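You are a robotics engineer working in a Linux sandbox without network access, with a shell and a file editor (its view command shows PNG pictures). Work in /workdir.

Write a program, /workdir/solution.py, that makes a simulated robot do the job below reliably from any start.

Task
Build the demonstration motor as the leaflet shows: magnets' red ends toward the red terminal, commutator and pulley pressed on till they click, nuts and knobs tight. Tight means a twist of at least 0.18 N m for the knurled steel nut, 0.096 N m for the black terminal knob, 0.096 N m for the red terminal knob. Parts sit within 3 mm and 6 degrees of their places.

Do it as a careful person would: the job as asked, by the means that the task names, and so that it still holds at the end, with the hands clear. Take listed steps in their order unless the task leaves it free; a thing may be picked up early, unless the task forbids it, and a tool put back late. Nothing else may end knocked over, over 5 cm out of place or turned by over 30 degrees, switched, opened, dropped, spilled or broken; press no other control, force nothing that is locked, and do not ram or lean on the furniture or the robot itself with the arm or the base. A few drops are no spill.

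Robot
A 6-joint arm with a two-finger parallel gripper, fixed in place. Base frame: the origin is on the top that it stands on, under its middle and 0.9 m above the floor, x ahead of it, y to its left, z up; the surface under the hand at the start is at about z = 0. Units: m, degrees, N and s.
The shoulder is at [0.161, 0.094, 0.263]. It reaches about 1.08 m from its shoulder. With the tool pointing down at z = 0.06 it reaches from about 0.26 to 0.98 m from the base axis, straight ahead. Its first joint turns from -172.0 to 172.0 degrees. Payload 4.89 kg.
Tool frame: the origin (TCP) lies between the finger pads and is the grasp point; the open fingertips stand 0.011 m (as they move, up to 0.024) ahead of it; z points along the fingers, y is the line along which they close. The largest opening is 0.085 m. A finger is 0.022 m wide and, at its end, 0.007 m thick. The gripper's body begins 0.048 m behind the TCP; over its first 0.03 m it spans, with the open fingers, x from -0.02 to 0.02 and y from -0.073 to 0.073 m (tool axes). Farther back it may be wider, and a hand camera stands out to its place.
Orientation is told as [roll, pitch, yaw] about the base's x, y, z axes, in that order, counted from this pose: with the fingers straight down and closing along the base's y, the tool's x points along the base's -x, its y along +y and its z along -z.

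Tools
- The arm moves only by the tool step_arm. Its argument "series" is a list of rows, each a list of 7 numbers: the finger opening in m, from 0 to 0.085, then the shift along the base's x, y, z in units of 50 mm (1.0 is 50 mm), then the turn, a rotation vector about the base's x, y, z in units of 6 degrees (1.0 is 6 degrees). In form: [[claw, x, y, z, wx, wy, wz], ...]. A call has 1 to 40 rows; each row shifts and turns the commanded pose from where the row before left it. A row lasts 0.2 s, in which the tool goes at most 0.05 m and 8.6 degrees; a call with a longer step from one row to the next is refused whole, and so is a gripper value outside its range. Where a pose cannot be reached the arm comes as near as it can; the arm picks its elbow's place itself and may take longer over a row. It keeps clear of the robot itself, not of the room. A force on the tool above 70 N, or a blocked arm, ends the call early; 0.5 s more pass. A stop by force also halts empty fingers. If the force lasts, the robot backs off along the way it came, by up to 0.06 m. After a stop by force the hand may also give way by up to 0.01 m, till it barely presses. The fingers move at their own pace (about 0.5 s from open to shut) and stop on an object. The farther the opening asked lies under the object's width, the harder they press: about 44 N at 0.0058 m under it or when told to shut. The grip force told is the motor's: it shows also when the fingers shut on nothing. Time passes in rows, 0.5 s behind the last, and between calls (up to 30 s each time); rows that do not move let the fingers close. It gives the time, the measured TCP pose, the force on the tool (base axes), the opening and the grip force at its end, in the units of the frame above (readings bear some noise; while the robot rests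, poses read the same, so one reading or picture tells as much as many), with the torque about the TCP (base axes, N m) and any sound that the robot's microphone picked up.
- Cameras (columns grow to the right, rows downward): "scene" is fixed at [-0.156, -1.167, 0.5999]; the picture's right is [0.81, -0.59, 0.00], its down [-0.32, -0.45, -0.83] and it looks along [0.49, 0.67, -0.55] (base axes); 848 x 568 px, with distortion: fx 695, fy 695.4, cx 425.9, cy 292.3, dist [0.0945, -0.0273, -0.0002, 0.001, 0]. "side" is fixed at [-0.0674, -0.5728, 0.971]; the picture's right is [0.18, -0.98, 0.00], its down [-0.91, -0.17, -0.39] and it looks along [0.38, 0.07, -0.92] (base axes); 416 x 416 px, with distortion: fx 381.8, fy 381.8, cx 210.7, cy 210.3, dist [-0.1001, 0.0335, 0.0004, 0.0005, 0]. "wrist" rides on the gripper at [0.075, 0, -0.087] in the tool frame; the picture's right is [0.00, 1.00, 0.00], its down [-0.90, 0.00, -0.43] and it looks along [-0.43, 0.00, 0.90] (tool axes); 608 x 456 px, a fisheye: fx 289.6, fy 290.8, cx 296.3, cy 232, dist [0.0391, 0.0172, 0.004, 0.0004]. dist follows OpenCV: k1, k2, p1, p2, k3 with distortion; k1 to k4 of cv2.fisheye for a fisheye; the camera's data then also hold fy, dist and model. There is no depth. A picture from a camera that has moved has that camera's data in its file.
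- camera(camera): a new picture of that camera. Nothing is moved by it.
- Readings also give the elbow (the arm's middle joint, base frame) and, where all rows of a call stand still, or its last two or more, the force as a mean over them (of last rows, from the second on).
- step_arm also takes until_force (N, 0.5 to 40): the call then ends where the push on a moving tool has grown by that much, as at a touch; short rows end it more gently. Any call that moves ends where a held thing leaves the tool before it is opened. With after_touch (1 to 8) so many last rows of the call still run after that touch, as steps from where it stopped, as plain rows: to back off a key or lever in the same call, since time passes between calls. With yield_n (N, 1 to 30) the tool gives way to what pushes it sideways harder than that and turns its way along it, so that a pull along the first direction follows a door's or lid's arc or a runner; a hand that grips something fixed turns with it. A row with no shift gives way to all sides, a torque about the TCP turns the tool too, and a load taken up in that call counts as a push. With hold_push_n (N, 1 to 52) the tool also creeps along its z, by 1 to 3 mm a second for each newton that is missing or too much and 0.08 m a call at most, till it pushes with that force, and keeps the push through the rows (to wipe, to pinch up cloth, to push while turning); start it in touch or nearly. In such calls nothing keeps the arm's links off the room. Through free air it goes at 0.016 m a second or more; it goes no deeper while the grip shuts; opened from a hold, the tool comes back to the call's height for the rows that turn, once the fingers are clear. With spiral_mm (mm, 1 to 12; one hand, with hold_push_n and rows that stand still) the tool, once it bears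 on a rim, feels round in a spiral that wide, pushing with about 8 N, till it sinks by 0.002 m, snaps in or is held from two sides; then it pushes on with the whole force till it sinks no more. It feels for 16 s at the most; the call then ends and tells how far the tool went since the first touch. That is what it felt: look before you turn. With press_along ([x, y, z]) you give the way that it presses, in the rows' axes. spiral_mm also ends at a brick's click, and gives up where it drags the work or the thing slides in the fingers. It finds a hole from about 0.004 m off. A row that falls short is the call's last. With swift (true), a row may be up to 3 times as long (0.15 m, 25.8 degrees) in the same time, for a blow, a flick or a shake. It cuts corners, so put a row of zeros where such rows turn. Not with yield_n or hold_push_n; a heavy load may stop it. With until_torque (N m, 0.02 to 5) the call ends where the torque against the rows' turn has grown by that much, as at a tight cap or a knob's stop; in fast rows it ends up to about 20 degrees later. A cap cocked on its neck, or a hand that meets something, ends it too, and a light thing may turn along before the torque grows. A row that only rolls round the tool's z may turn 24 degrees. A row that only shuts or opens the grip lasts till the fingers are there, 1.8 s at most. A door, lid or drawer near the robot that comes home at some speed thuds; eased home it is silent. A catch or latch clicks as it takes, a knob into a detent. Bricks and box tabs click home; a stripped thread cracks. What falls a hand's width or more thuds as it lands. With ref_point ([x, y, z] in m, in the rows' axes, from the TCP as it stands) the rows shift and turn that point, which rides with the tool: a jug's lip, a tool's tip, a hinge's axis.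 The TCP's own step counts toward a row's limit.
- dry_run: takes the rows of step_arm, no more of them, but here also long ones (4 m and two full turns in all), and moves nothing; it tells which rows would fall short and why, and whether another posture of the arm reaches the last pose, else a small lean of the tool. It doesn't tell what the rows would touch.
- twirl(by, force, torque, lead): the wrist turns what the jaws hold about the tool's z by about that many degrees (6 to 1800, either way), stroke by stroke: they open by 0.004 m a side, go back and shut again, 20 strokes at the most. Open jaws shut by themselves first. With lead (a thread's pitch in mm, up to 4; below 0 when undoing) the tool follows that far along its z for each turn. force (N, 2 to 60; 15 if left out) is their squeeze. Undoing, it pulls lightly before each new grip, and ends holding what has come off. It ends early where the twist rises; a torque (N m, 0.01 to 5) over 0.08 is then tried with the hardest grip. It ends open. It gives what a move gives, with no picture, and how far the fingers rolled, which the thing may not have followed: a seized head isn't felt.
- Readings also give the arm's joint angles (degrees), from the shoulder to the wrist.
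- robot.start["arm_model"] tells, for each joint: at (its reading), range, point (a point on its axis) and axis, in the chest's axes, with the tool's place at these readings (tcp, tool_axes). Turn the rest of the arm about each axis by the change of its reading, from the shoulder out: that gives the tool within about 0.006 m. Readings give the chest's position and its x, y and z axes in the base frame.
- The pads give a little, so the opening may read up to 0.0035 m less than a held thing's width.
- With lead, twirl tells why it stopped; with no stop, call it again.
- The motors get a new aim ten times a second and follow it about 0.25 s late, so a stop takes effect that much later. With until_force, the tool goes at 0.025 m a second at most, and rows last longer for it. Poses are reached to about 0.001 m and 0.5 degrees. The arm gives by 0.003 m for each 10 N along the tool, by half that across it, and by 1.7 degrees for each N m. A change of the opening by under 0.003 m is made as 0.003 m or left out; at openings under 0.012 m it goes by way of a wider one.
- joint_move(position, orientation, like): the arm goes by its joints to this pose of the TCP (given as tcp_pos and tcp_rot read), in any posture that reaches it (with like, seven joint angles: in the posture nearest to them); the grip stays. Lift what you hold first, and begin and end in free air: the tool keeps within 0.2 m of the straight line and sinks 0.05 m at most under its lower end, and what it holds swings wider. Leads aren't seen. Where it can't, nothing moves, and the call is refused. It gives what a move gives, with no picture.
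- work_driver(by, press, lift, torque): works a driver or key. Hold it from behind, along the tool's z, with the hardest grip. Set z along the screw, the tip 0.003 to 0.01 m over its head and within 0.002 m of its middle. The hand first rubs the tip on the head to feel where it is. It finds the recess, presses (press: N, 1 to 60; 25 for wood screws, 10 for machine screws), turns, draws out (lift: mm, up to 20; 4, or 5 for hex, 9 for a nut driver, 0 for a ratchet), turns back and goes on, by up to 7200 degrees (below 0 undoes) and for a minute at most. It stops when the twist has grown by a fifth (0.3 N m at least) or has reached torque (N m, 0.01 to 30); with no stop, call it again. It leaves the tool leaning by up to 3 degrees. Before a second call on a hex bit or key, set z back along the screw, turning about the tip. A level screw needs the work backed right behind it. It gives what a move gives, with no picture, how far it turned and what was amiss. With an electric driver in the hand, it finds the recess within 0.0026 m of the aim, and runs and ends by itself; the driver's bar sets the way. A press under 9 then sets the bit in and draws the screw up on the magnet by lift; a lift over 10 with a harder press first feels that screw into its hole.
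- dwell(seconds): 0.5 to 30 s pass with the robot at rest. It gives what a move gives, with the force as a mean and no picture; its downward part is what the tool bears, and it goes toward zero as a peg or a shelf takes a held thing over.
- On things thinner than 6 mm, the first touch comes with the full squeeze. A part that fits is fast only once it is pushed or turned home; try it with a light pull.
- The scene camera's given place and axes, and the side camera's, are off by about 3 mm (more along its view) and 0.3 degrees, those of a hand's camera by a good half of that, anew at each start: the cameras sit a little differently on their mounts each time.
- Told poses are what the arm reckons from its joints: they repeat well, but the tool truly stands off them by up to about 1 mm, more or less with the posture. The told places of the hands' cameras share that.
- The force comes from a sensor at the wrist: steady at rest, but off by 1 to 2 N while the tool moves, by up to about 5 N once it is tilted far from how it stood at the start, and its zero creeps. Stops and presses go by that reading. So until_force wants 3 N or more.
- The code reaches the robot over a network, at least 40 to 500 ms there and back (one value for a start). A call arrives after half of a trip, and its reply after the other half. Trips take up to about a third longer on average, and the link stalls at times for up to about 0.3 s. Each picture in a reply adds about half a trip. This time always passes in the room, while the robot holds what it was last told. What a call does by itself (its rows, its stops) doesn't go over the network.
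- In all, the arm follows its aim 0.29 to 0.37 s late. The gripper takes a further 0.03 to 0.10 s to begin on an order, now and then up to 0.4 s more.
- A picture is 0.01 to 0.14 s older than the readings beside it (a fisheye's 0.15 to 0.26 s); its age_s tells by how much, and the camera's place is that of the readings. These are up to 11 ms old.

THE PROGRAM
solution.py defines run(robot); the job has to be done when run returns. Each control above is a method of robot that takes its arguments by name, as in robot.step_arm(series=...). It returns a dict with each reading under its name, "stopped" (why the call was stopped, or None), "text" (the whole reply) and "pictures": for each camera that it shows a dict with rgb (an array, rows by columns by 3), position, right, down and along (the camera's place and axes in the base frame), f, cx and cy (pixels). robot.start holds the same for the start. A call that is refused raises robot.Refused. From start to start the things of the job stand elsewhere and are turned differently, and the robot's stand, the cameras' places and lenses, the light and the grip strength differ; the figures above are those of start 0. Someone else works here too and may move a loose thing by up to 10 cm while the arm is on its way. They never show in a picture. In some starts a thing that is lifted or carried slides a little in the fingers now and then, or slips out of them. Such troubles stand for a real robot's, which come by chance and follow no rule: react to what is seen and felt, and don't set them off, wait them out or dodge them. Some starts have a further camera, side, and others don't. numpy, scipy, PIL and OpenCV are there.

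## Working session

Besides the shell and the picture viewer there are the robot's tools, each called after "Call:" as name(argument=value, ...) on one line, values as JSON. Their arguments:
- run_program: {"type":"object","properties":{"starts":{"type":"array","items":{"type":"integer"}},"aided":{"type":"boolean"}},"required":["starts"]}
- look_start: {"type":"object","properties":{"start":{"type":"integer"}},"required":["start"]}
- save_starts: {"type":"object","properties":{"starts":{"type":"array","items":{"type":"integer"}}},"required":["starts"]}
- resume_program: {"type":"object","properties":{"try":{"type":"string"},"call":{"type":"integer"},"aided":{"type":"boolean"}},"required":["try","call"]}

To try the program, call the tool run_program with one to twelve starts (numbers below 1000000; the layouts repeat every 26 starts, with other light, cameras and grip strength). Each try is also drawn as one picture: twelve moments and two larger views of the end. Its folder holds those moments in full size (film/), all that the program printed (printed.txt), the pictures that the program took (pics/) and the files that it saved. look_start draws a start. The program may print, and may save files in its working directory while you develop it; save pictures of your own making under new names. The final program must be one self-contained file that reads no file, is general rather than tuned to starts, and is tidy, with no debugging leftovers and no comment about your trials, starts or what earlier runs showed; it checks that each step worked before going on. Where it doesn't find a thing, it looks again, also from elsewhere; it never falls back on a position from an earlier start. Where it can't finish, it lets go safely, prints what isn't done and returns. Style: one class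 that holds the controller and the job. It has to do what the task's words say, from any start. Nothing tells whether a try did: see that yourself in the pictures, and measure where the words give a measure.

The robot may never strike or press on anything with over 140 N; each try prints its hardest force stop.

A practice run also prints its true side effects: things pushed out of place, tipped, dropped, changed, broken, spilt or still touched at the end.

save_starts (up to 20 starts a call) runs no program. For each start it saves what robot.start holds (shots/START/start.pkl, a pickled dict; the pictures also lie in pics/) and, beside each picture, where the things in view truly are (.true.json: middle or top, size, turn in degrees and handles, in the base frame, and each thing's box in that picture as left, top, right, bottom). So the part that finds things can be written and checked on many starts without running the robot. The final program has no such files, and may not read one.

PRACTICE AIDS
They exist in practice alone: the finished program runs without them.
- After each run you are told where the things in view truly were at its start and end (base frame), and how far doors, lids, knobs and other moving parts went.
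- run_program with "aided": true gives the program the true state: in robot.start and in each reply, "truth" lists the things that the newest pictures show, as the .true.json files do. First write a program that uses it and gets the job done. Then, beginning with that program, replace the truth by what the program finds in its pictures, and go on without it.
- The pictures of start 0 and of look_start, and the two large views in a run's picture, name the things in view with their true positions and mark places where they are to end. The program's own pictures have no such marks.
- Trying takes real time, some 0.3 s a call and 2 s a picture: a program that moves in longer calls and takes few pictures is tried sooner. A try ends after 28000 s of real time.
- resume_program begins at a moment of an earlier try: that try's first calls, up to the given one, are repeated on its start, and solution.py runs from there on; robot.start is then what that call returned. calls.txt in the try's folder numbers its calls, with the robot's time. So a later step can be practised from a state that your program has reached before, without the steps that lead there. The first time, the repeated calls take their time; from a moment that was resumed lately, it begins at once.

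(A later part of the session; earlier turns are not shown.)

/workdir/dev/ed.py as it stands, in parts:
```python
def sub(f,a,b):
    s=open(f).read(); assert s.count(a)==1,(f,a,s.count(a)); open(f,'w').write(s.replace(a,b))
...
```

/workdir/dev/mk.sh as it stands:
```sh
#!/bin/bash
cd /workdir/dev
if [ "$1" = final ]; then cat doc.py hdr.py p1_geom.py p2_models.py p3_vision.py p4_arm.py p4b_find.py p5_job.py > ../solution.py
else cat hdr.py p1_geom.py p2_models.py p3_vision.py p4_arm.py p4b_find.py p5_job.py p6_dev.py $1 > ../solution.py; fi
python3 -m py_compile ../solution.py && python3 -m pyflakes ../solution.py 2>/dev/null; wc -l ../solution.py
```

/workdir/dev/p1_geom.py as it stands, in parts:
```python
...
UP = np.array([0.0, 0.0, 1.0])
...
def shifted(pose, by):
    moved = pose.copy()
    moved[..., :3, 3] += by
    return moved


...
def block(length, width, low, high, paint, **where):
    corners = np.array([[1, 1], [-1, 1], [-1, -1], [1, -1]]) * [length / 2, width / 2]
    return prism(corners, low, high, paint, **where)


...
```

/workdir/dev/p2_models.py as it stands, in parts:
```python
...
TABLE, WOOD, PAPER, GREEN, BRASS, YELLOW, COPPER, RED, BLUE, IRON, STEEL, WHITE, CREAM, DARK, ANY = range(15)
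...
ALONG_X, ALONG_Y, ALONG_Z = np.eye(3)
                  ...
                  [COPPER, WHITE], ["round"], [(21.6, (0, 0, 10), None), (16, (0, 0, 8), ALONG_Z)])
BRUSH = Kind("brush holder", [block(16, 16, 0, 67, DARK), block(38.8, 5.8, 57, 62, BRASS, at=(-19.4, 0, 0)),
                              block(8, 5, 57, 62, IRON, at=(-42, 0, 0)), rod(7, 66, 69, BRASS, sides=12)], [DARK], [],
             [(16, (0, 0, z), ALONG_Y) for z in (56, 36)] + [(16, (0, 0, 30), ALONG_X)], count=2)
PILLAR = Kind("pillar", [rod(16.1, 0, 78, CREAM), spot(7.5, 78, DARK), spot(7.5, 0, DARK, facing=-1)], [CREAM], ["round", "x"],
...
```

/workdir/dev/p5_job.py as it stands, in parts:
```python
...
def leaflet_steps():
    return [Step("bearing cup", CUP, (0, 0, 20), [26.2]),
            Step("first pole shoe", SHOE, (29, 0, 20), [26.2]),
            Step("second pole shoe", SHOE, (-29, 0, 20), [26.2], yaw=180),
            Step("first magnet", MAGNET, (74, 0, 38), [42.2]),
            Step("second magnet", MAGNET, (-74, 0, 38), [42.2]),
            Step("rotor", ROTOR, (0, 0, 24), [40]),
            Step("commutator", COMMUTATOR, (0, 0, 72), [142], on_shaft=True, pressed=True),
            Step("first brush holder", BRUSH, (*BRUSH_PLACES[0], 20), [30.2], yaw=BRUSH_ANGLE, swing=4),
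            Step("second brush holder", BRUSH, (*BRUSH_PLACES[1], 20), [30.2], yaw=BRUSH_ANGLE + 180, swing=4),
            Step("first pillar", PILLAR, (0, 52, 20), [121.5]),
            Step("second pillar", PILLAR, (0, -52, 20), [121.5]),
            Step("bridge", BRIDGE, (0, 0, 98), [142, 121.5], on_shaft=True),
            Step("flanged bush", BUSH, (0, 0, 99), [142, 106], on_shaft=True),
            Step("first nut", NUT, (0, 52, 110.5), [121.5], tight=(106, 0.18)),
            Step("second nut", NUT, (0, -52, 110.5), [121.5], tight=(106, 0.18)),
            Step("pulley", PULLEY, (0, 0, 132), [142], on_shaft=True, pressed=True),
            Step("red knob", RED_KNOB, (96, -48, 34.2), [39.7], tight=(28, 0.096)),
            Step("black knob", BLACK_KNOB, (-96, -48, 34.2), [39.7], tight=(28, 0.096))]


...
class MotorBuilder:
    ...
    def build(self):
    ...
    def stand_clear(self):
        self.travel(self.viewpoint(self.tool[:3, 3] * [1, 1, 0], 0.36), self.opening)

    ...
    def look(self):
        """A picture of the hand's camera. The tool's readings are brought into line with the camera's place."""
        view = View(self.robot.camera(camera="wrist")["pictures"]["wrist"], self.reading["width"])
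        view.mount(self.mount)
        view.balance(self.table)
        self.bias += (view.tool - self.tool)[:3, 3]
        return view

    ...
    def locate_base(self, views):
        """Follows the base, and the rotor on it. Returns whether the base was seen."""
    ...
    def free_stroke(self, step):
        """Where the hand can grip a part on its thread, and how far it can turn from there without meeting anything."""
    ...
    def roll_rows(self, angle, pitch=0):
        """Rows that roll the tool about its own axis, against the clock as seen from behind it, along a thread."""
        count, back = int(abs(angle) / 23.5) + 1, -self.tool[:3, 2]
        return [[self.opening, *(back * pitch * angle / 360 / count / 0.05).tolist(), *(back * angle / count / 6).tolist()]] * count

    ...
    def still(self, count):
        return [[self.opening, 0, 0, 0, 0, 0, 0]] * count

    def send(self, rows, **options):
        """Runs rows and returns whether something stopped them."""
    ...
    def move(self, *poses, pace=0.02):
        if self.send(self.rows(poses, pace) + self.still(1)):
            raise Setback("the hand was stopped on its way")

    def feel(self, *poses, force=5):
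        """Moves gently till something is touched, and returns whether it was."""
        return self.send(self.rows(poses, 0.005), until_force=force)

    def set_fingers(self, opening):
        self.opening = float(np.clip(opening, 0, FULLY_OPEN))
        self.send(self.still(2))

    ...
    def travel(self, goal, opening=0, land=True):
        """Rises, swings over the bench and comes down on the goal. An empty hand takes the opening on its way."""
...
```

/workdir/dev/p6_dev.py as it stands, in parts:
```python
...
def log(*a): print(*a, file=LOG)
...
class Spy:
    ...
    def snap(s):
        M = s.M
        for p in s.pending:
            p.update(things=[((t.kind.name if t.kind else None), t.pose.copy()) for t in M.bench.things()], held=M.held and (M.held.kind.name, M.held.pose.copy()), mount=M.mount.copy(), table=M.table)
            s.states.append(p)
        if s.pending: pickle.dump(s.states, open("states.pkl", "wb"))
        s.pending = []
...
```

```bash
cd /workdir/dev; cat p3_vision.py p6_dev.py x2.py
```

```text
# ---------------------------------------------------------------- pictures

TABLE_COLOUR = np.array([170.0, 152.0, 126.0])
SHADE_LOW, SHADE_STEP, SHADE_BINS = np.array([2.3, -0.9, -1.9]), np.array([0.15, 0.025, 0.025]), (26, 112, 120)

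# For each paint, blobs of (share, three mean tones, their three spreads) once the picture is balanced.
PAINTS = {
    TABLE: [(0.90, 5.01, 0.11, -0.18, 0.16, 0.020, 0.025), (0.10, 4.67, 0.12, -0.20, 0.19, 0.022, 0.026)],
    WOOD: [(0.51, 4.87, 0.28, -0.42, 0.19, 0.023, 0.041), (0.49, 4.56, 0.31, -0.48, 0.23, 0.027, 0.038)],
    PAPER: [(1.00, 4.98, 0.08, -0.10, 0.21, 0.018, 0.023)],
    GREEN: [(0.89, 4.14, -0.34, -0.18, 0.30, 0.056, 0.032), (0.11, 4.41, -0.16, -0.16, 0.27, 0.109, 0.046)],
    BRASS: [(0.73, 4.24, 0.34, -1.12, 0.20, 0.029, 0.146), (0.16, 3.77, 0.53, -1.32, 0.18, 0.088, 0.189),
            (0.11, 5.24, 0.14, -0.79, 0.17, 0.073, 0.245)],
    YELLOW: [(0.82, 4.60, 0.35, -1.42, 0.15, 0.021, 0.129), (0.18, 4.95, 0.28, -0.89, 0.12, 0.026, 0.077)],
    COPPER: [(0.54, 4.10, 0.76, -0.70, 0.25, 0.045, 0.067), (0.25, 4.15, 0.59, -0.51, 0.47, 0.101, 0.103),
             (0.21, 4.12, 0.35, -0.22, 0.28, 0.115, 0.093)],
    RED: [(0.45, 4.32, 1.13, -0.12, 0.18, 0.099, 0.044), (0.37, 4.88, 0.57, -0.06, 0.28, 0.254, 0.028),
          (0.17, 3.65, 1.04, -0.25, 0.19, 0.179, 0.095)],
    BLUE: [(0.81, 4.40, -0.26, 0.50, 0.34, 0.099, 0.081), (0.19, 5.10, -0.02, 0.14, 0.24, 0.035, 0.066)],
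    IRON: [(0.62, 3.80, 0.10, -0.15, 0.33, 0.036, 0.046), (0.30, 4.44, 0.04, -0.00, 0.30, 0.028, 0.035),
           (0.08, 3.85, 0.27, -0.36, 0.17, 0.041, 0.078)],
    STEEL: [(0.50, 4.99, 0.08, -0.07, 0.16, 0.018, 0.020), (0.42, 5.32, 0.04, -0.03, 0.18, 0.022, 0.026),
            (0.08, 4.46, 0.21, -0.29, 0.18, 0.092, 0.122)],
    WHITE: [(0.66, 5.32, 0.10, -0.17, 0.14, 0.023, 0.026), (0.34, 5.04, 0.13, -0.19, 0.19, 0.026, 0.024)],
    CREAM: [(0.82, 4.84, 0.14, -0.25, 0.19, 0.024, 0.032), (0.18, 4.53, 0.18, -0.30, 0.19, 0.027, 0.037)],
    DARK: [(0.77, 3.49, 0.19, -0.20, 0.29, 0.066, 0.099), (0.23, 3.88, 0.06, -0.04, 0.33, 0.031, 0.039)],
}


def tones(rgb):
    """Brightness, and red and blue against green, all as logarithms."""
    logs = np.log(rgb + 10.0)
    return np.stack([logs.mean(-1), logs[..., 0] - logs[..., 1], logs[..., 2] - logs[..., 1]], -1)


@lru_cache(maxsize=None)
def paint_table():
    """For each paint and shade: from -1, surely another paint, to 1, surely this one."""
    shades = SHADE_LOW + SHADE_STEP * (np.indices(SHADE_BINS).reshape(3, -1).T + 0.5)
    density = np.full((ANY, len(shades)), 1e-3)
    for paint, blobs in PAINTS.items():
        for share, *blob in blobs:
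            middle, spread = np.array(blob[:3]), np.array(blob[3:])
            offness = (((shades - middle) / spread) ** 2).sum(1)
            density[paint] += share / 15.75 / spread.prod() * (1 + offness / 10) ** -6.5
    common = np.full(ANY, 0.02)
    common[[TABLE, WOOD, GREEN]] = 0.45, 0.2, 0.1
    odds = density / (common @ density + 0.01 - common[:, None] * density)
    return np.vstack([np.clip(np.log(odds) / 2.5, -1, 1), np.zeros(len(shades))]).astype(np.float32)


class View:
    """A picture with its camera. With the fingers' opening it is one of the hand's camera, and tells the tool's pose."""

    def __init__(self, picture, opening=None):
        self.told = frame(picture["position"])
        self.told[:3, :3] = Rotation.from_matrix(np.array([picture[k] for k in ("right", "down", "along")]).T).as_matrix()
        self.tool, self.opening = self.told @ inverse(CAMERA), opening
        self.smooth = cv2.GaussianBlur(picture["rgb"].astype(np.float32), (0, 0), 0.6)
        self.focal = np.array([picture["f"], picture.get("fy", picture["f"])])
        self.centre = np.array([picture["cx"], picture["cy"]])
        self.lens = np.r_[picture.get("dist", []), np.zeros(5)]
        self.fisheye = picture.get("model") == "fisheye"
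        self.size = np.array(self.smooth.shape[1::-1])
        self.shade = None
        self.mount(np.zeros(6))
        self.lit = np.zeros(self.size[::-1], np.uint8)
        self.lit[3:-3, 3:-3] = 1
        if self.fisheye:
            self.lit *= norm(np.indices(self.size).T - self.centre) < 1.06 * self.focal[0]
        self.clear = self.lit.copy()
        if opening is not None:
            for piece in hand_shape(round(opening / MM), False).corners:
                outline = cv2.convexHull(self.project(apply(self.tool, piece)).astype(np.int32))
                cv2.fillConvexPoly(self.clear, outline, 0)
                cv2.polylines(self.clear, [outline], True, 0, 11)

    def mount(self, offset):
        """Sets how the camera sits off its told place: a shift and a turn (radians) in its own axes."""
        pose = self.told @ frame(offset[:3], np.degrees(offset[3:]))
        self.eye, self.axes = pose[:3, 3], pose[:3, :3]

    def project(self, points):
        seen = (points - self.eye) @ self.axes
        x, y, z, k = seen[..., 0], seen[..., 1], seen[..., 2], self.lens
        if self.fisheye:
            radius = np.sqrt(x * x + y * y) + 1e-12
            angle = np.arctan2(radius, z)
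            square = angle * angle
            scale = angle / radius * (1 + square * (k[0] + square * (k[1] + square * (k[2] + square * k[3]))))
            x, y = x * scale, y * scale
        else:
            x, y = (np.clip(v / np.maximum(z, 1e-6), -1.2, 1.2) for v in (x, y))
            square = x * x + y * y
            scale = 1 + square * (k[0] + square * (k[1] + square * k[4])) + 2 * (k[2] * y + k[3] * x)
            x, y = x * scale + k[3] * square, y * scale + k[2] * square
        return np.stack([x * self.focal[0] + self.centre[0], y * self.focal[1] + self.centre[1]], -1)

    def pixel(self, spots):
        """Index of the pixels at these spots; spots outside fall on the border, which is never clear."""
        column, row = (np.clip(spots[..., k] + 0.5, 0, self.size[k] - 1).astype(int) for k in (0, 1))
        return row, column

    def sees(self, points):
        return self.clear[self.pixel(self.project(points))] > 0

    def balance(self, table):
        """Sorts the pixels into shades, given the colour that the table has for this camera."""
        rgb = self.smooth * (TABLE_COLOUR / table).astype(np.float32)
        first = tones(rgb[::4, ::4]) - tones(TABLE_COLOUR)
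        bare = (norm(first[..., 1:]) < 0.05) & (self.clear[::4, ::4] > 0)
        if bare.mean() > 0.03:
            usual = np.percentile(first[bare, 0], 70)
            weight = bare * np.exp(3 * np.minimum(first[..., 0] - usual, 0))
            total, weight = (cv2.GaussianBlur(layer, (0, 0), 9) for layer in (weight * (first[..., 0] - usual), weight))
            light = cv2.resize(usual + total / (weight + 0.01), self.size, interpolation=cv2.INTER_LINEAR)
            rgb = rgb * np.exp(-light[..., None])
        bins = ((tones(rgb) - SHADE_LOW) / SHADE_STEP).astype(int)
        self.shade = np.ravel_multi_index(np.moveaxis(bins, -1, 0), SHADE_BINS, mode="clip").astype(np.int32)
        self.balanced = rgb

    def blockers(self, things, middle, radius):
        """The pieces of these things that may stand between the eye and a ball."""
        sight, hulls = middle - self.eye, []
        for thing in things:
            centres = apply(thing.pose, thing.shape.centres) - self.eye
            along = np.clip(centres @ sight / (sight @ sight), 0, 1)
            near = np.flatnonzero(norm(centres - along[:, None] * sight) < thing.shape.radii + radius)
            hulls += [thing.shape.hulls[k] @ inverse(thing.pose) for k in near]
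        return Solid(hulls) if hulls else None

    @cached_property
    def slopes(self):
        """Each pixel's structure tensor, on a scale where 1 is a plain edge."""
        dx, dy = (cv2.Sobel(self.smooth, -1, *order, scale=1 / 8) for order in ((1, 0), (0, 1)))
        plain = 7 + 0.1 * self.smooth.mean(-1, keepdims=True)
        return np.stack([dot(a, b) for a, b in ((dx, dx), (dx, dy), (dy, dy))], -1) / plain ** 2

    def edges_at(self, spots, normals):
        """How plain an edge with this normal lies at each spot (0 to 1)."""
        xx, xy, yy = np.moveaxis(self.slopes[self.pixel(spots)], -1, 0)
        x, y = np.moveaxis(normals, -1, 0)
        across = np.clip(xx * x * x + 2 * xy * x * y + yy * y * y, 0, xx + yy)
        return np.clip(np.sqrt(across) - np.sqrt(xx + yy - across), 0, 1)

    def edges_near(self, spots, normals, reach):
        """For each spot: how far along its normal the likeliest edge lies, and how plain it is (0 to 1)."""
        steps = np.arange(-reach - 1, reach + 1.01, 0.5)
        line = (spots[:, None] + steps[:, None] * normals[:, None]).astype(np.float32)
        profile = cv2.remap(self.smooth, line[..., 0], line[..., 1], cv2.INTER_CUBIC, borderMode=cv2.BORDER_REPLICATE)
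        slope = norm(profile[:, 2:] - profile[:, :-2])
        before, here, after, steps = slope[:, :-2], slope[:, 1:-1], slope[:, 2:], steps[2:-2]
        merit = ((here >= before) & (here > after)) * np.sqrt(here) * np.exp(-(steps / reach) ** 2)
        best = np.arange(len(spots)), merit.argmax(1)
        bend = np.minimum((before - 2 * here + after)[best], -1e-6)
        offset = steps[best[1]] + np.clip(0.25 * (before - after)[best] / bend, -0.25, 0.25)
        contrast = (here[best] - 2.5) / (5 + 0.1 * profile.mean((1, 2)))
        return offset, np.clip(contrast, 0, 1) * (merit[best] > 0)


class Sighting:
    """One thing in one picture, with whatever may hide it."""

    def __init__(self, thing, view, others=(), held=False):
        self.shape, self.view = thing.shape, view
        self.usable = view.lit if held else view.clear
        fingers = [Thing(hand_shape(round(view.opening / MM), False), view.tool)] if held else []
        self.blockers = view.blockers([*others, *fingers], thing.middle, thing.shape.radius + 5 * MM)

    def open_to_view(self, points):
        spots = self.view.project(points)
        seen = self.usable[self.view.pixel(spots)] > 0
        if self.blockers:
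            seen[seen] = ~self.blockers.hides(points[seen], self.view.eye)
        return seen, spots[seen]

    def share(self, pose):
        """How much of the thing nothing else hides."""
        return self.open_to_view(apply(pose, self.shape.few_faces["point"][:60]))[0].mean()

    def edges(self, pose, reach):
        """The visible edge samples: place, normal in the picture, length in pixels, offset found, plainness."""
        drawn = self.shape.drawn_edges(apply(inverse(pose), self.view.eye))
        points = apply(pose, self.shape.edges["point"][drawn])
        seen, spots = self.open_to_view(points)
        if not seen.any():
            return None
        points = points[seen]
        run = self.view.project(points + self.shape.edges["run"][drawn[seen]] @ pose[:3, :3].T) - spots
        normals = unit(run)[:, ::-1] * [1, -1]
        return points, normals, np.minimum(norm(run), 4), *self.view.edges_near(spots, normals, reach)

    def scan(self, pose, poses):
        """A quick measure, for many poses near one, of how plain the edges are where each would put them."""
        found = self.edges(pose, 2.0)
        if found is None:
            return np.zeros(len(poses))
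        points, normals, length = (values[::1 + len(values) // 200] for values in found[:3])
        moved = apply(inverse(pose), points) @ poses[:, :3, :3].transpose(0, 2, 1) + poses[:, None, :3, 3]
        return self.view.edges_at(self.view.project(moved), normals) @ length / length.sum()

    def snugness(self, pose):
        """The share of the visible edges that lie right on edges of the picture."""
        found = self.edges(pose, 2.0)
        if found is None:
            return 0.0
        _, _, length, offset, plain = found
        return length @ (plain * np.exp(-(offset / 0.6) ** 2)) / length.sum()

    def match(self, pose):
        """Sums over the visible edges (length, length borne out) and faces (area, area of the right paint)."""
        found = self.edges(pose, 2.0)
        if found is None:
            return np.zeros(4)
        _, _, length, offset, plain = found
        faces, eye = self.shape.faces, apply(inverse(pose), self.view.eye)
        shown = self.shape.shown_faces(eye)
        shown = shown[faces["paint"][shown] != ANY]
        seen, spots = self.open_to_view(apply(pose, faces["point"][shown]))
        shown = shown[seen]
        sight = eye - faces["point"][shown]
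        area = dot(sight, faces["area"][shown]) / norm(sight) ** 3 * self.view.focal.prod()
        paint = paint_table()[faces["paint"][shown], self.view.shade[self.view.pixel(spots)]]
        return np.array([length.sum(), length @ (plain * np.exp(-(offset / 1.2) ** 2)), area.sum(), area @ paint])


class Outline:
    """A shape's edges just as one picture shows them, to follow the thing closely in later pictures."""

    def __init__(self, sighting, pose):
        shape, eye = sighting.shape, apply(inverse(pose), sighting.view.eye)
        self.middle, self.radius = shape.middle, shape.radius
        drawn = shape.drawn_edges(eye)
        drawn = drawn[sighting.open_to_view(apply(pose, shape.edges["point"][drawn]))[0]]
        points, normals, _, offset, plain = sighting.edges(pose, 2.0)
        aside = unit(np.cross(shape.edges["point"][drawn] - eye, shape.edges["run"][drawn]))
        pixels = dot(sighting.view.project(points + MM * aside @ pose[:3, :3].T) - sighting.view.project(points), normals)
        keep = (plain > 0.3) & (np.abs(pixels) > 0.2)
        self.edges = dict(point=shape.edges["point"][drawn][keep] + MM * aside[keep] * (offset / pixels)[keep, None],
                          run=shape.edges["run"][drawn][keep])

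    def drawn_edges(self, eye):
        return np.arange(len(self.edges["point"]))


def likeness(sightings, pose):
    """How well the pictures bear out the edges (0 to 1) and the paint (-1 to 1) of a thing at this pose."""
    length, borne_out, area, painted = sum((s.match(pose) for s in sightings), np.zeros(4))
    return borne_out / (length + 10), painted / (area + 10)


def fit_edges(sightings, pose, spread, reaches, axes=np.eye(3), mount=None, hinge=None):
    """Moves the pose till the shape's edges lie on those in the pictures.

    spread: how far it may be off along (mm) and about (degrees) the given axes. reaches: how many pixels far each
    round looks. With mount, the camera's own offset is found too and written into it. The shape turns about its
    middle, or about its point hinge.
    """
    if not sightings:
        return pose
    hinge = sightings[0].shape.middle if hinge is None else hinge
    pivot, start = apply(pose, hinge), pose
    scale = np.r_[np.multiply(spread[:3], MM), np.radians(spread[3:]), np.repeat([2 * MM, 0.005], 3) * (mount is not None)]
    state = np.zeros(12)
    if mount is not None:
        state[6:] = mount / scale[6:]
    for reach in reaches:
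        rows, offsets, weights = [], [], []
        for sighting in sightings:
            found, view = sighting.edges(pose, reach), sighting.view
            if found is None:
                continue
            points, normals, length, offset, plain = found
            spots = view.project(points + np.vstack([np.zeros(3), 1e-5 * np.eye(3)])[:, None])
            slope = dot(spots[1:] - spots[0], normals).T / 1e-5
            rows.append(np.c_[slope @ axes, np.cross(points - apply(pose, hinge), slope) @ axes,
                              -slope @ view.axes, -np.cross(points - view.eye, slope) @ view.axes] * scale)
            offsets.append(offset)
            weights.append(length * plain / 3)
        if not rows:
            break
        rows, offsets, weights = np.vstack(rows), np.concatenate(offsets), np.concatenate(weights)
        step = np.zeros(12)
        for tolerance in (0.8 * reach, 0.5 * reach, 0.3 * reach, 0.3 * reach):
            trust = weights / (1 + ((offsets - rows @ step) / tolerance) ** 2)
            step = np.linalg.solve(rows.T @ (rows * trust[:, None]) + np.eye(12), rows.T @ (trust * offsets) - state)
        state += step
        change = state * scale
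        pose = shifted(turned(start, np.degrees(axes @ change[3:6]), pivot), axes @ change[:3])
        if mount is not None:
            mount[:] = change[6:]
            for sighting in sightings:
                sighting.view.mount(mount)
    return pose


# ---- dev only
import pickle, sys, time, traceback
np.set_printoptions(precision=1, suppress=True, linewidth=200)
LOG = open("log.txt", "w", buffering=1)
def log(*a): print(*a, file=LOG)
def inb(M, p): return (apply(inverse(M.bench.base.pose), p) * 1000).round(1) if M.bench.base else (np.array(p) * 1000).round()
class Spy:
    def __init__(s, robot): s.r = robot; s.start = robot.start; s.Refused = robot.Refused; s.states = []; s.npic = 0; s.n = 0; s.pending = []; s.t0 = time.time()
    def snap(s):
        M = s.M
        for p in s.pending:
            p.update(things=[((t.kind.name if t.kind else None), t.pose.copy()) for t in M.bench.things()], held=M.held and (M.held.kind.name, M.held.pose.copy()), mount=M.mount.copy(), table=M.table)
            s.states.append(p)
        if s.pending: pickle.dump(s.states, open("states.pkl", "wb"))
        s.pending = []
    def __getattr__(s, name):
        def call(**k):
            s.snap(); r = getattr(s.r, name)(**k); s.n += 1; M = s.M
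            who = [f.name for f in traceback.extract_stack()[:-1] if f.name not in ("send", "persist", "build", "run", "<module>", "carry_out", "wrapper", "bring", "_run_code", "_run_module_as_main")][-3:]
            if name == "camera":
                s.npic += 1; s.pending.append(dict(n=s.npic, tool=M.tool, width=M.reading["width"], who=who, time=M.reading["time"], meta={a: b for a, b in r["pictures"]["wrist"].items() if a != "rgb"})); log("   pic", s.npic, "/".join(who))
            elif name == "dry_run": log("   dry", str(r.get("would fall short"))[:200])
            else:
                known = ("time", "tcp_", "force", "torque", "width", "grasp_f", "joint", "elbow", "chest", "mean force")
                extra = [l.replace("the force on the tool changed by as much as was asked; the commanded pose now lies on the row's line, as far along as the tool got", "touch")[:110] for l in r["text"].split("\n") if not l.startswith(known)]
                old = M.reading; M.reading = r; T = M.tool; M.reading = old
                part = " part %s" % inb(M, (T @ inverse(M.hold))[:3, 3]) if M.held else ""
                opts = {a: b for a, b in k.items() if a not in ("series", "press_along")}
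                log("  #%d t%.0f %s %s n%d tcp %s%s F%s Tz%.2f w%.1f j7 %.0f" % (s.n, r["time"], "/".join(who), opts or "", len(k.get("series", [])), inb(M, r["tcp_pos"]), part, np.array(r.get("mean force", r["force"])), r["torque"][2], r["width"] * 1000, r["joint angles"][-1]), *extra)
            return r
        return call
def hook(cls, name, after):
    old = getattr(cls, name)
    def wrapper(self, *a, **k):
        t = time.process_time(); before = (self.held.pose.copy() if getattr(self, "held", None) else None, self.bench.base.pose.copy() if getattr(self, "bench", None) and self.bench.base else None)
        r = old(self, *a, **k); after(self, r, a, before, time.process_time() - t); return r
    setattr(cls, name, wrapper)
def _follow(M, r, a, b, dt):
    sg = Sighting(Thing(M.outline, M.held.pose), a[0], M.bench.things(), held=True); R = M.tool[:3, :3].T; m = M.held.shape.middle
    log("   follow snug %.2f slid" % sg.snugness(M.held.pose), R @ (apply(M.held.pose, m) - apply(b[0], m)) * 1000, R @ turn_between(b[0], M.held.pose))
hook(MotorBuilder, "follow", _follow)
hook(MotorBuilder, "locate_base", lambda M, r, a, b, dt: log("   base", r, (M.bench.base.pose - b[1])[:3, 3] * 1000, "%.2f" % (yaw_of(M.bench.base.pose) - yaw_of(b[1])), "like %.2f" % likeness([Sighting(M.bench.base, v, M.bench.things(but=M.bench.base) + [M.held] * bool(M.held)) for v in a[0]], M.bench.base.pose)[0]))
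hook(MotorBuilder, "locate_rotor", lambda M, r, a, b, dt: log("   rotor top", inb(M, r)))
hook(MotorBuilder, "plan", lambda M, r, a, b, dt: log("   plan", a[0].kind.name, inb(M, a[0].middle), "tilt %.0f" % a[0].kind.tilt(a[0].pose), r and "cost %.1f w%.0f gap %.0f lean %.0f/%.0f leeway %.3f" % (r.cost, r.width * 1000, r.gap * 1000, lean_of(r.part.pose @ r.grasp), lean_of(r.goal @ r.hold), Posture(r.part.pose @ r.grasp).leeway), "cpu %.1f" % dt))
hook(MotorBuilder, "free_stroke", lambda M, r, a, b, dt: log("   stroke", r[1], "roll %.0f" % Posture(r[0]).roll))
def _stock(M, r, a, b, dt): log("   mount", M.mount * 1000, "table", M.table, "base", M.bench.base.pose[:3, 3] * 1000, "%.1f" % yaw_of(M.bench.base.pose), [(t.kind.name, inb(M, t.pose[:3, 3])) for t in M.bench.fixtures], "cpu %.0f" % dt)
hook(MotorBuilder, "take_stock", _stock)
def _identify(B, r, a, b, dt):
    if r.score > .35: log("     guess", a[0].name, (apply(inverse(B.base.pose), r.thing.middle) * 1000).round(), "tilt %.0f score %.2f" % (a[0].tilt(r.thing.pose), r.score))
hook(Bench, "identify", _identify)
hook(Bench, "find_parts", lambda B, r, a, b, dt: log("   find_parts missing", [k.name for k in PARTS if B.missing(k)], "cpu %.0f" % dt))
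def _review(B, r, a, b, dt):
    out = []
    for t in B.loose + r:
        sg = clearest([v for v in a[0] if norm(v.eye - t.middle) < .33], t, B.things(but=t), 3, least=.6)
        if sg and (m := merit(sg, t.pose)) < .5: out.append("%s %.2f%s" % (t.kind.name, m, " GONE" * (t in r)))
    if out: log("   review", out)
hook(Bench, "review", _review)
def _confirms(B, r, a, b, dt):
    sg = clearest(a[1], a[0], B.things(but=a[0]), 3, least=.25); p = fit_edges(sg, a[0].pose, (1, 1, 1, 1, 1, 1), (3, 2, 1.5))
    log("   confirms", a[0].kind.name, r, len(sg), "%.2f" % merit(sg, p), (apply(p, a[0].shape.middle) - a[0].middle) * 1000, "at", (apply(inverse(B.base.pose), a[0].pose[:3, 3]) * 1000))
hook(Bench, "confirms", _confirms)
def _say(M, text):
    text = str(text); log("== t%.0f [%.0f s real, cpu %.0f] %s" % (M.reading["time"], time.time() - M.robot.t0, time.process_time(), text))
    if not text.endswith(": done"): print("%.0f %s" % (M.reading["time"], text))
MotorBuilder.say = _say
def run(robot):
    spy = Spy(robot); M = spy.M = MotorBuilder(spy)
    try: M.build()
    except Exception: log(traceback.format_exc()); print(traceback.format_exc()[-900:])
    spy.snap()
def measure_twist(M):
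    for step in M.steps:
        if step.twist and step.part:
            width = step.kind.pinches[0][0]
            top, stroke = M.free_stroke(step)
            at = shifted(top @ flat(yaw=min(stroke, 60)), -UP * step.thread)
            M.travel(at @ M.BACK_OFF, width + 0.01); M.feel(at, force=6); M.move(at)
            M.set_fingers(0); M.send(M.still(3)); out = [M.reading["torque"][2]]
            for k in range(12):
                M.send(M.roll_rows(0.4 if k < 6 else 2) + M.still(1)); out.append(M.reading["torque"][2])
            M.send(M.roll_rows(-1) * 20, until_torque=0.5); out.append(M.reading["torque"][2])
            print(step.name, "undo twist", np.array(out).round(2).tolist())
            M.set_fingers(width + 0.01); M.move(M.tool @ M.BACK_OFF)
    M.stand_clear()
def run(robot):
    spy = Spy(robot); M = spy.M = MotorBuilder(spy)
    try: M.build(); measure_twist(M)
    except Exception: log(traceback.format_exc()); print(traceback.format_exc()[-900:])
    spy.snap()
```

```bash
cd /workdir/dev; cat ed.py; cat t14.py; cat tplan.py; cat spirals.py
```

```text
def sub(f,a,b):
    s=open(f).read(); assert s.count(a)==1,(f,a,s.count(a)); open(f,'w').write(s.replace(a,b))
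def cut(f,a,b,new):
    s=open(f).read(); assert s.count(a)==1,(f,a,s.count(a)); i=s.index(a); j=s.index(b,i+1) if b else len(s); open(f,'w').write(s[:i]+new+s[j:])
from rl import *
def build(d):
    return Shape([block(d['l'],d['w'],0,d['h'],DARK),block(d['a'],d['aw'],d['a0'],d['a1'],BRASS,at=(-d['a']/2,0,0)),block(d['t']-d['a']+1,d['tw'],d['t0'],d['t1'],IRON,at=(-(d['t']+d['a']-1)/2,0,0)),rod(d['d'],60,d['H'],BRASS,sides=12)],2)
d=dict(l=16,w=16,h=67,a=38.8,aw=5.8,a0=57,a1=62,t=46,tw=5,t0=57,t1=62,d=7,H=69)
D=[]
for name in ('027_start5','027_start20','027_start22','026_start4'):
    r=Run(name); first=min(n for n in r.S if r.held(n) and r.held(n).kind is BRUSH)
    b=r.bench(first-1)
    for t in [t for t in b.loose if t.kind is BRUSH]:
        ns=[n for n in r.S if 7<=n<=first and (n<16 or n>=first-1)]; V=[r.view(n) for n in ns]
        vs=[s.view for s in clearest(V,t,b.things(but=t),5,least=.5)]; P=t.pose.copy(); P[2,3]=.009
        D.append([P,vs]); print(name,[round(norm(v.eye-t.middle),2) for v in vs])
def score(d,refit=False):
    sh=build(d); tot=0
    for e in D:
        sg=[Sighting(Thing(sh,e[0]),v,[]) for v in e[1]]
        p=fit_edges(sg,e[0],(2,2,.3,0,0,2),(2,1.5))
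        if refit: e[0]=p
        tot+=np.mean([s.snugness(p) for s in sg])
    return tot/len(D)
for step in (1,.5):
    best=score(d,True)
    for k in d:
        for sgn in (1,-1):
            while (s:=score(dict(d,**{k:d[k]+sgn*step})))>best+.001: best=s; d[k]+=sgn*step
    print(round(best,3),d,flush=True)
from tp import *
KN={k.name:k for k in PARTS}
class R: pass
for S in map(int,sys.argv[1:]):
    b,V=bench(S); b.loose=[Thing(KN[n],p) for n,p in pickle.load(open('/tmp/loose%d.pkl'%S,'rb'))]
    r=R(); r.start=pickle.load(open('/workdir/shots/%d/start.pkl'%(S%26),'rb')); M=MotorBuilder(r); M.bench=b; t00=time.time(); out=[]
    for st in M.steps:
        parts=[p for p in b.loose if p.kind is st.kind]; t0=time.time()
        if not parts: out.append(st.name+' MISSING'); b.built.append(Thing(st.kind,b.base.pose@st.pose)); st.part=b.built[-1]; continue
        p=M.direct_plan(parts,st); tag=''
        if not p:
            try: p=M.staging_plan(parts); tag='STAGE(t%.0f>%.0f)'%(st.kind.tilt(p.part.pose),st.kind.tilt(p.goal))
            except Setback: pass
        if p: part=p.part; out.append('%s %s%.1f l%.0f/%.0f g%.0f %.1fs'%(st.name[-5:],tag,p.cost,lean_of(part.pose@p.grasp),lean_of(p.goal@p.hold),p.gap*1000,time.time()-t0))
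        else: part=parts[0]; out.append(st.name+' NO PLAN')
        b.loose.remove(part); M.record(st)
        if st.twist:
            try: out[-1]+=' stroke %d'%M.free_stroke(st)[1]
            except Setback as e: out[-1]+=' NOSTROKE'
    print(S,'%.0fs'%(time.time()-t00),'; '.join(out))
import re,sys,glob,collections
D=collections.OrderedDict()
for f in sorted(sum((glob.glob('/workdir/runs/%s*/log.txt'%a) for a in sys.argv[1:]),[])):
    buf=[]
    for l in open(f):
        m=re.match(r'== t\d+ \[.*\] (.*): done',l)
        if m:
            sp=[x for x in buf if "'spiral_mm'" in x]; last=[x for x in buf if 'lower/feel' in x]
            p=re.search(r'part \[(.*?)\]',last[-1]).group(1).split() if last else []
            D.setdefault(m.group(1),[]).append('%s%s'%('*'*len(sp),'(%s)'%','.join(p) if sp else '.')); buf=[]
        else: buf.append(l)
for k,v in D.items(): print('%-20s'%k,' '.join(v))
```

```bash
cd /workdir/dev; python3 - <<'E'
from ed import *
sub('p5_job.py','SHOE, (29, 0, 20)','SHOE, (29.7, 0, 20)')
sub('p5_job.py','SHOE, (-29, 0, 20)','SHOE, (-29.7, 0, 20)')
sub('p5_job.py','MAGNET, (74, 0, 38)','MAGNET, (74.7, 0, 38)')
sub('p5_job.py','MAGNET, (-74, 0, 38)','MAGNET, (-74.7, 0, 38)')
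sub('p2_models.py','''[block(16, 16, 0, 67, DARK), block(38.8, 5.8, 57, 62, BRASS, at=(-19.4, 0, 0)),
                              block(8, 5, 57, 62, IRON, at=(-42, 0, 0))''','''[block(15, 15.6, 0, 67, DARK), block(38.8, 5.8, 56.5, 62, BRASS, at=(-19.4, 0, 0)),
                              block(7.6, 4.6, 57, 62, IRON, at=(-41.7, 0, 0))''')
sub('p2_models.py','[(16, (0, 0, z), ALONG_Y) for z in (56, 36)] + [(16, (0, 0, 30), ALONG_X)], count=2)','[(15.8, (0, 0, z), ALONG_Y) for z in (56, 36)] + [(15.8, (0, 0, 30), ALONG_X)], count=2)')
E
cat > x3.py <<'E'
def measure_twist(M):
    for step in M.steps:
        if step.twist and step.part:
            width = step.kind.pinches[0][0]
            top, stroke = M.free_stroke(step)
            at = shifted(top, -UP * step.thread)
            M.travel(at @ M.BACK_OFF, width + 0.01); M.feel(at, force=6); M.move(at)
            t0 = M.reading["torque"][2]
            M.set_fingers(0); M.send(M.still(3)); out = [M.reading["torque"][2] - t0]; heard = []; a = 0
            for k in range(26):
                d = 0.5 if k < 6 else 3; a += d
                M.send(M.roll_rows(-d) + M.still(1)); out.append(M.reading["torque"][2] - t0)
                if M.reading.get("heard"): heard.append((k, M.reading["heard"]))
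                if abs(out[-1]) > 4.2 * step.twist or a > stroke - 5: break
            back = []
            for k in range(10):
                M.send(M.roll_rows(0.7) + M.still(1)); back.append(M.reading["torque"][2] - t0)
            print(step.name, "more twist", np.array(out).round(2).tolist(), heard, "back", np.array(back).round(2).tolist())
            M.set_fingers(width + 0.01); M.move(M.tool @ M.BACK_OFF); M.locate_base([M.look()])
    M.stand_clear()
def run(robot):
    spy = Spy(robot); M = spy.M = MotorBuilder(spy)
    try: M.build(); measure_twist(M)
    except Exception: log(traceback.format_exc()); print(traceback.format_exc()[-900:])
    spy.snap()
E
./mk.sh x3.py; ls /tmp/loose*; timeout 500 python3 tplan.py 28 31 33 35
```

```text
2116 ../solution.py
/tmp/loose28.pkl
/tmp/loose31.pkl
/tmp/loose33.pkl
/tmp/loose35.pkl
/tmp/loose39.pkl
/tmp/loose41.pkl
/tmp/loose45.pkl
/tmp/loose46.pkl
/tmp/loose48.pkl
/tmp/loose49.pkl
/tmp/loose50.pkl
28 55s g cup 1.7 l0/0 g12 2.8s;  shoe 2.7 l0/0 g12 3.5s; second pole shoe MISSING; agnet 1.7 l0/0 g12 3.2s; agnet 2.2 l0/0 g12 0.6s; rotor 0.8 l0/0 g12 9.4s; tator 4.8 l8/8 g12 1.6s; older 4.1 l8/8 g12 1.6s; older 3.7 l8/8 g12 0.3s; illar 2.4 l0/0 g12 10.5s; illar 2.9 l0/0 g12 4.5s; ridge 1.3 l0/0 g12 3.3s;  bush 3.8 l0/0 g12 1.8s; t nut 1.1 l0/0 g12 3.3s stroke 330; d nut 4.7 l15/15 g12 0.8s stroke 330; ulley 0.8 l0/0 g12 2.6s;  knob 4.4 l0/0 g12 2.4s stroke 105;  knob 1.5 l0/0 g12 2.3s stroke 130
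31 43s g cup 1.8 l0/0 g12 1.8s;  shoe 2.3 l0/0 g12 1.3s;  shoe 3.9 l0/0 g12 0.7s; agnet 1.8 l0/0 g12 0.8s; agnet 6.8 l15/15 g12 0.3s; rotor 0.7 l0/0 g12 8.6s; tator STAGE(t90>90)12.9 l15/15 g7 1.6s; older 4.0 l8/8 g12 0.7s; older 3.7 l8/8 g12 0.4s; illar 2.4 l0/0 g12 9.2s; illar 3.6 l8/8 g12 3.9s; ridge 1.4 l0/0 g12 0.8s;  bush 3.6 l0/0 g12 1.5s; t nut 1.2 l0/0 g12 4.3s stroke 335; d nut 1.2 l0/0 g12 2.3s stroke 335; ulley 3.6 l8/8 g12 1.3s;  knob 6.3 l15/15 g12 0.6s stroke 105;  knob 1.6 l0/0 g12 2.2s stroke 125
33 42s g cup 1.8 l0/0 g12 1.6s;  shoe STAGE(t59>0)7.4 l21/38 g12 0.9s;  shoe STAGE(t62>0)9.2 l5/68 g12 0.6s; agnet 1.7 l0/0 g12 0.7s; agnet 7.9 l23/22 g12 0.6s; rotor 0.8 l0/0 g12 8.3s; tator 4.6 l8/8 g12 1.6s; older 4.0 l8/8 g12 0.7s; older 3.7 l8/8 g12 0.3s; illar 2.4 l0/0 g12 8.9s; illar 3.2 l0/0 g12 4.1s; ridge 1.4 l0/0 g12 0.9s;  bush 4.2 l0/0 g12 1.6s; t nut 1.2 l0/0 g12 3.5s stroke 335; d nut 4.0 l15/15 g12 1.2s stroke 335; ulley 0.7 l0/0 g12 2.1s;  knob 1.8 l0/0 g12 2.0s stroke 105;  knob 1.6 l0/0 g12 2.2s stroke 125
35 33s g cup 1.8 l0/0 g12 1.7s;  shoe 2.5 l0/0 g12 1.0s;  shoe 6.6 l8/8 g12 0.4s; agnet 2.0 l0/0 g12 1.0s; agnet 5.3 l0/0 g12 0.5s; rotor 1.9 l0/0 g12 7.1s; tator 5.1 l0/0 g12 1.2s; older 4.0 l8/8 g12 0.6s; older 3.7 l8/8 g12 0.3s; illar 3.6 l8/8 g12 4.8s; illar 5.6 l15/15 g12 1.1s; ridge 7.2 l23/23 g12 0.9s;  bush 3.6 l0/0 g12 1.4s; t nut 1.2 l0/0 g12 3.9s stroke 335; d nut 1.2 l0/0 g12 1.9s stroke 335; ulley STAGE(t49>0)6.2 l8/52 g12 0.9s;  knob 1.6 l0/0 g12 2.0s stroke 105;  knob 1.6 l0/0 g12 1.9s stroke 125
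```

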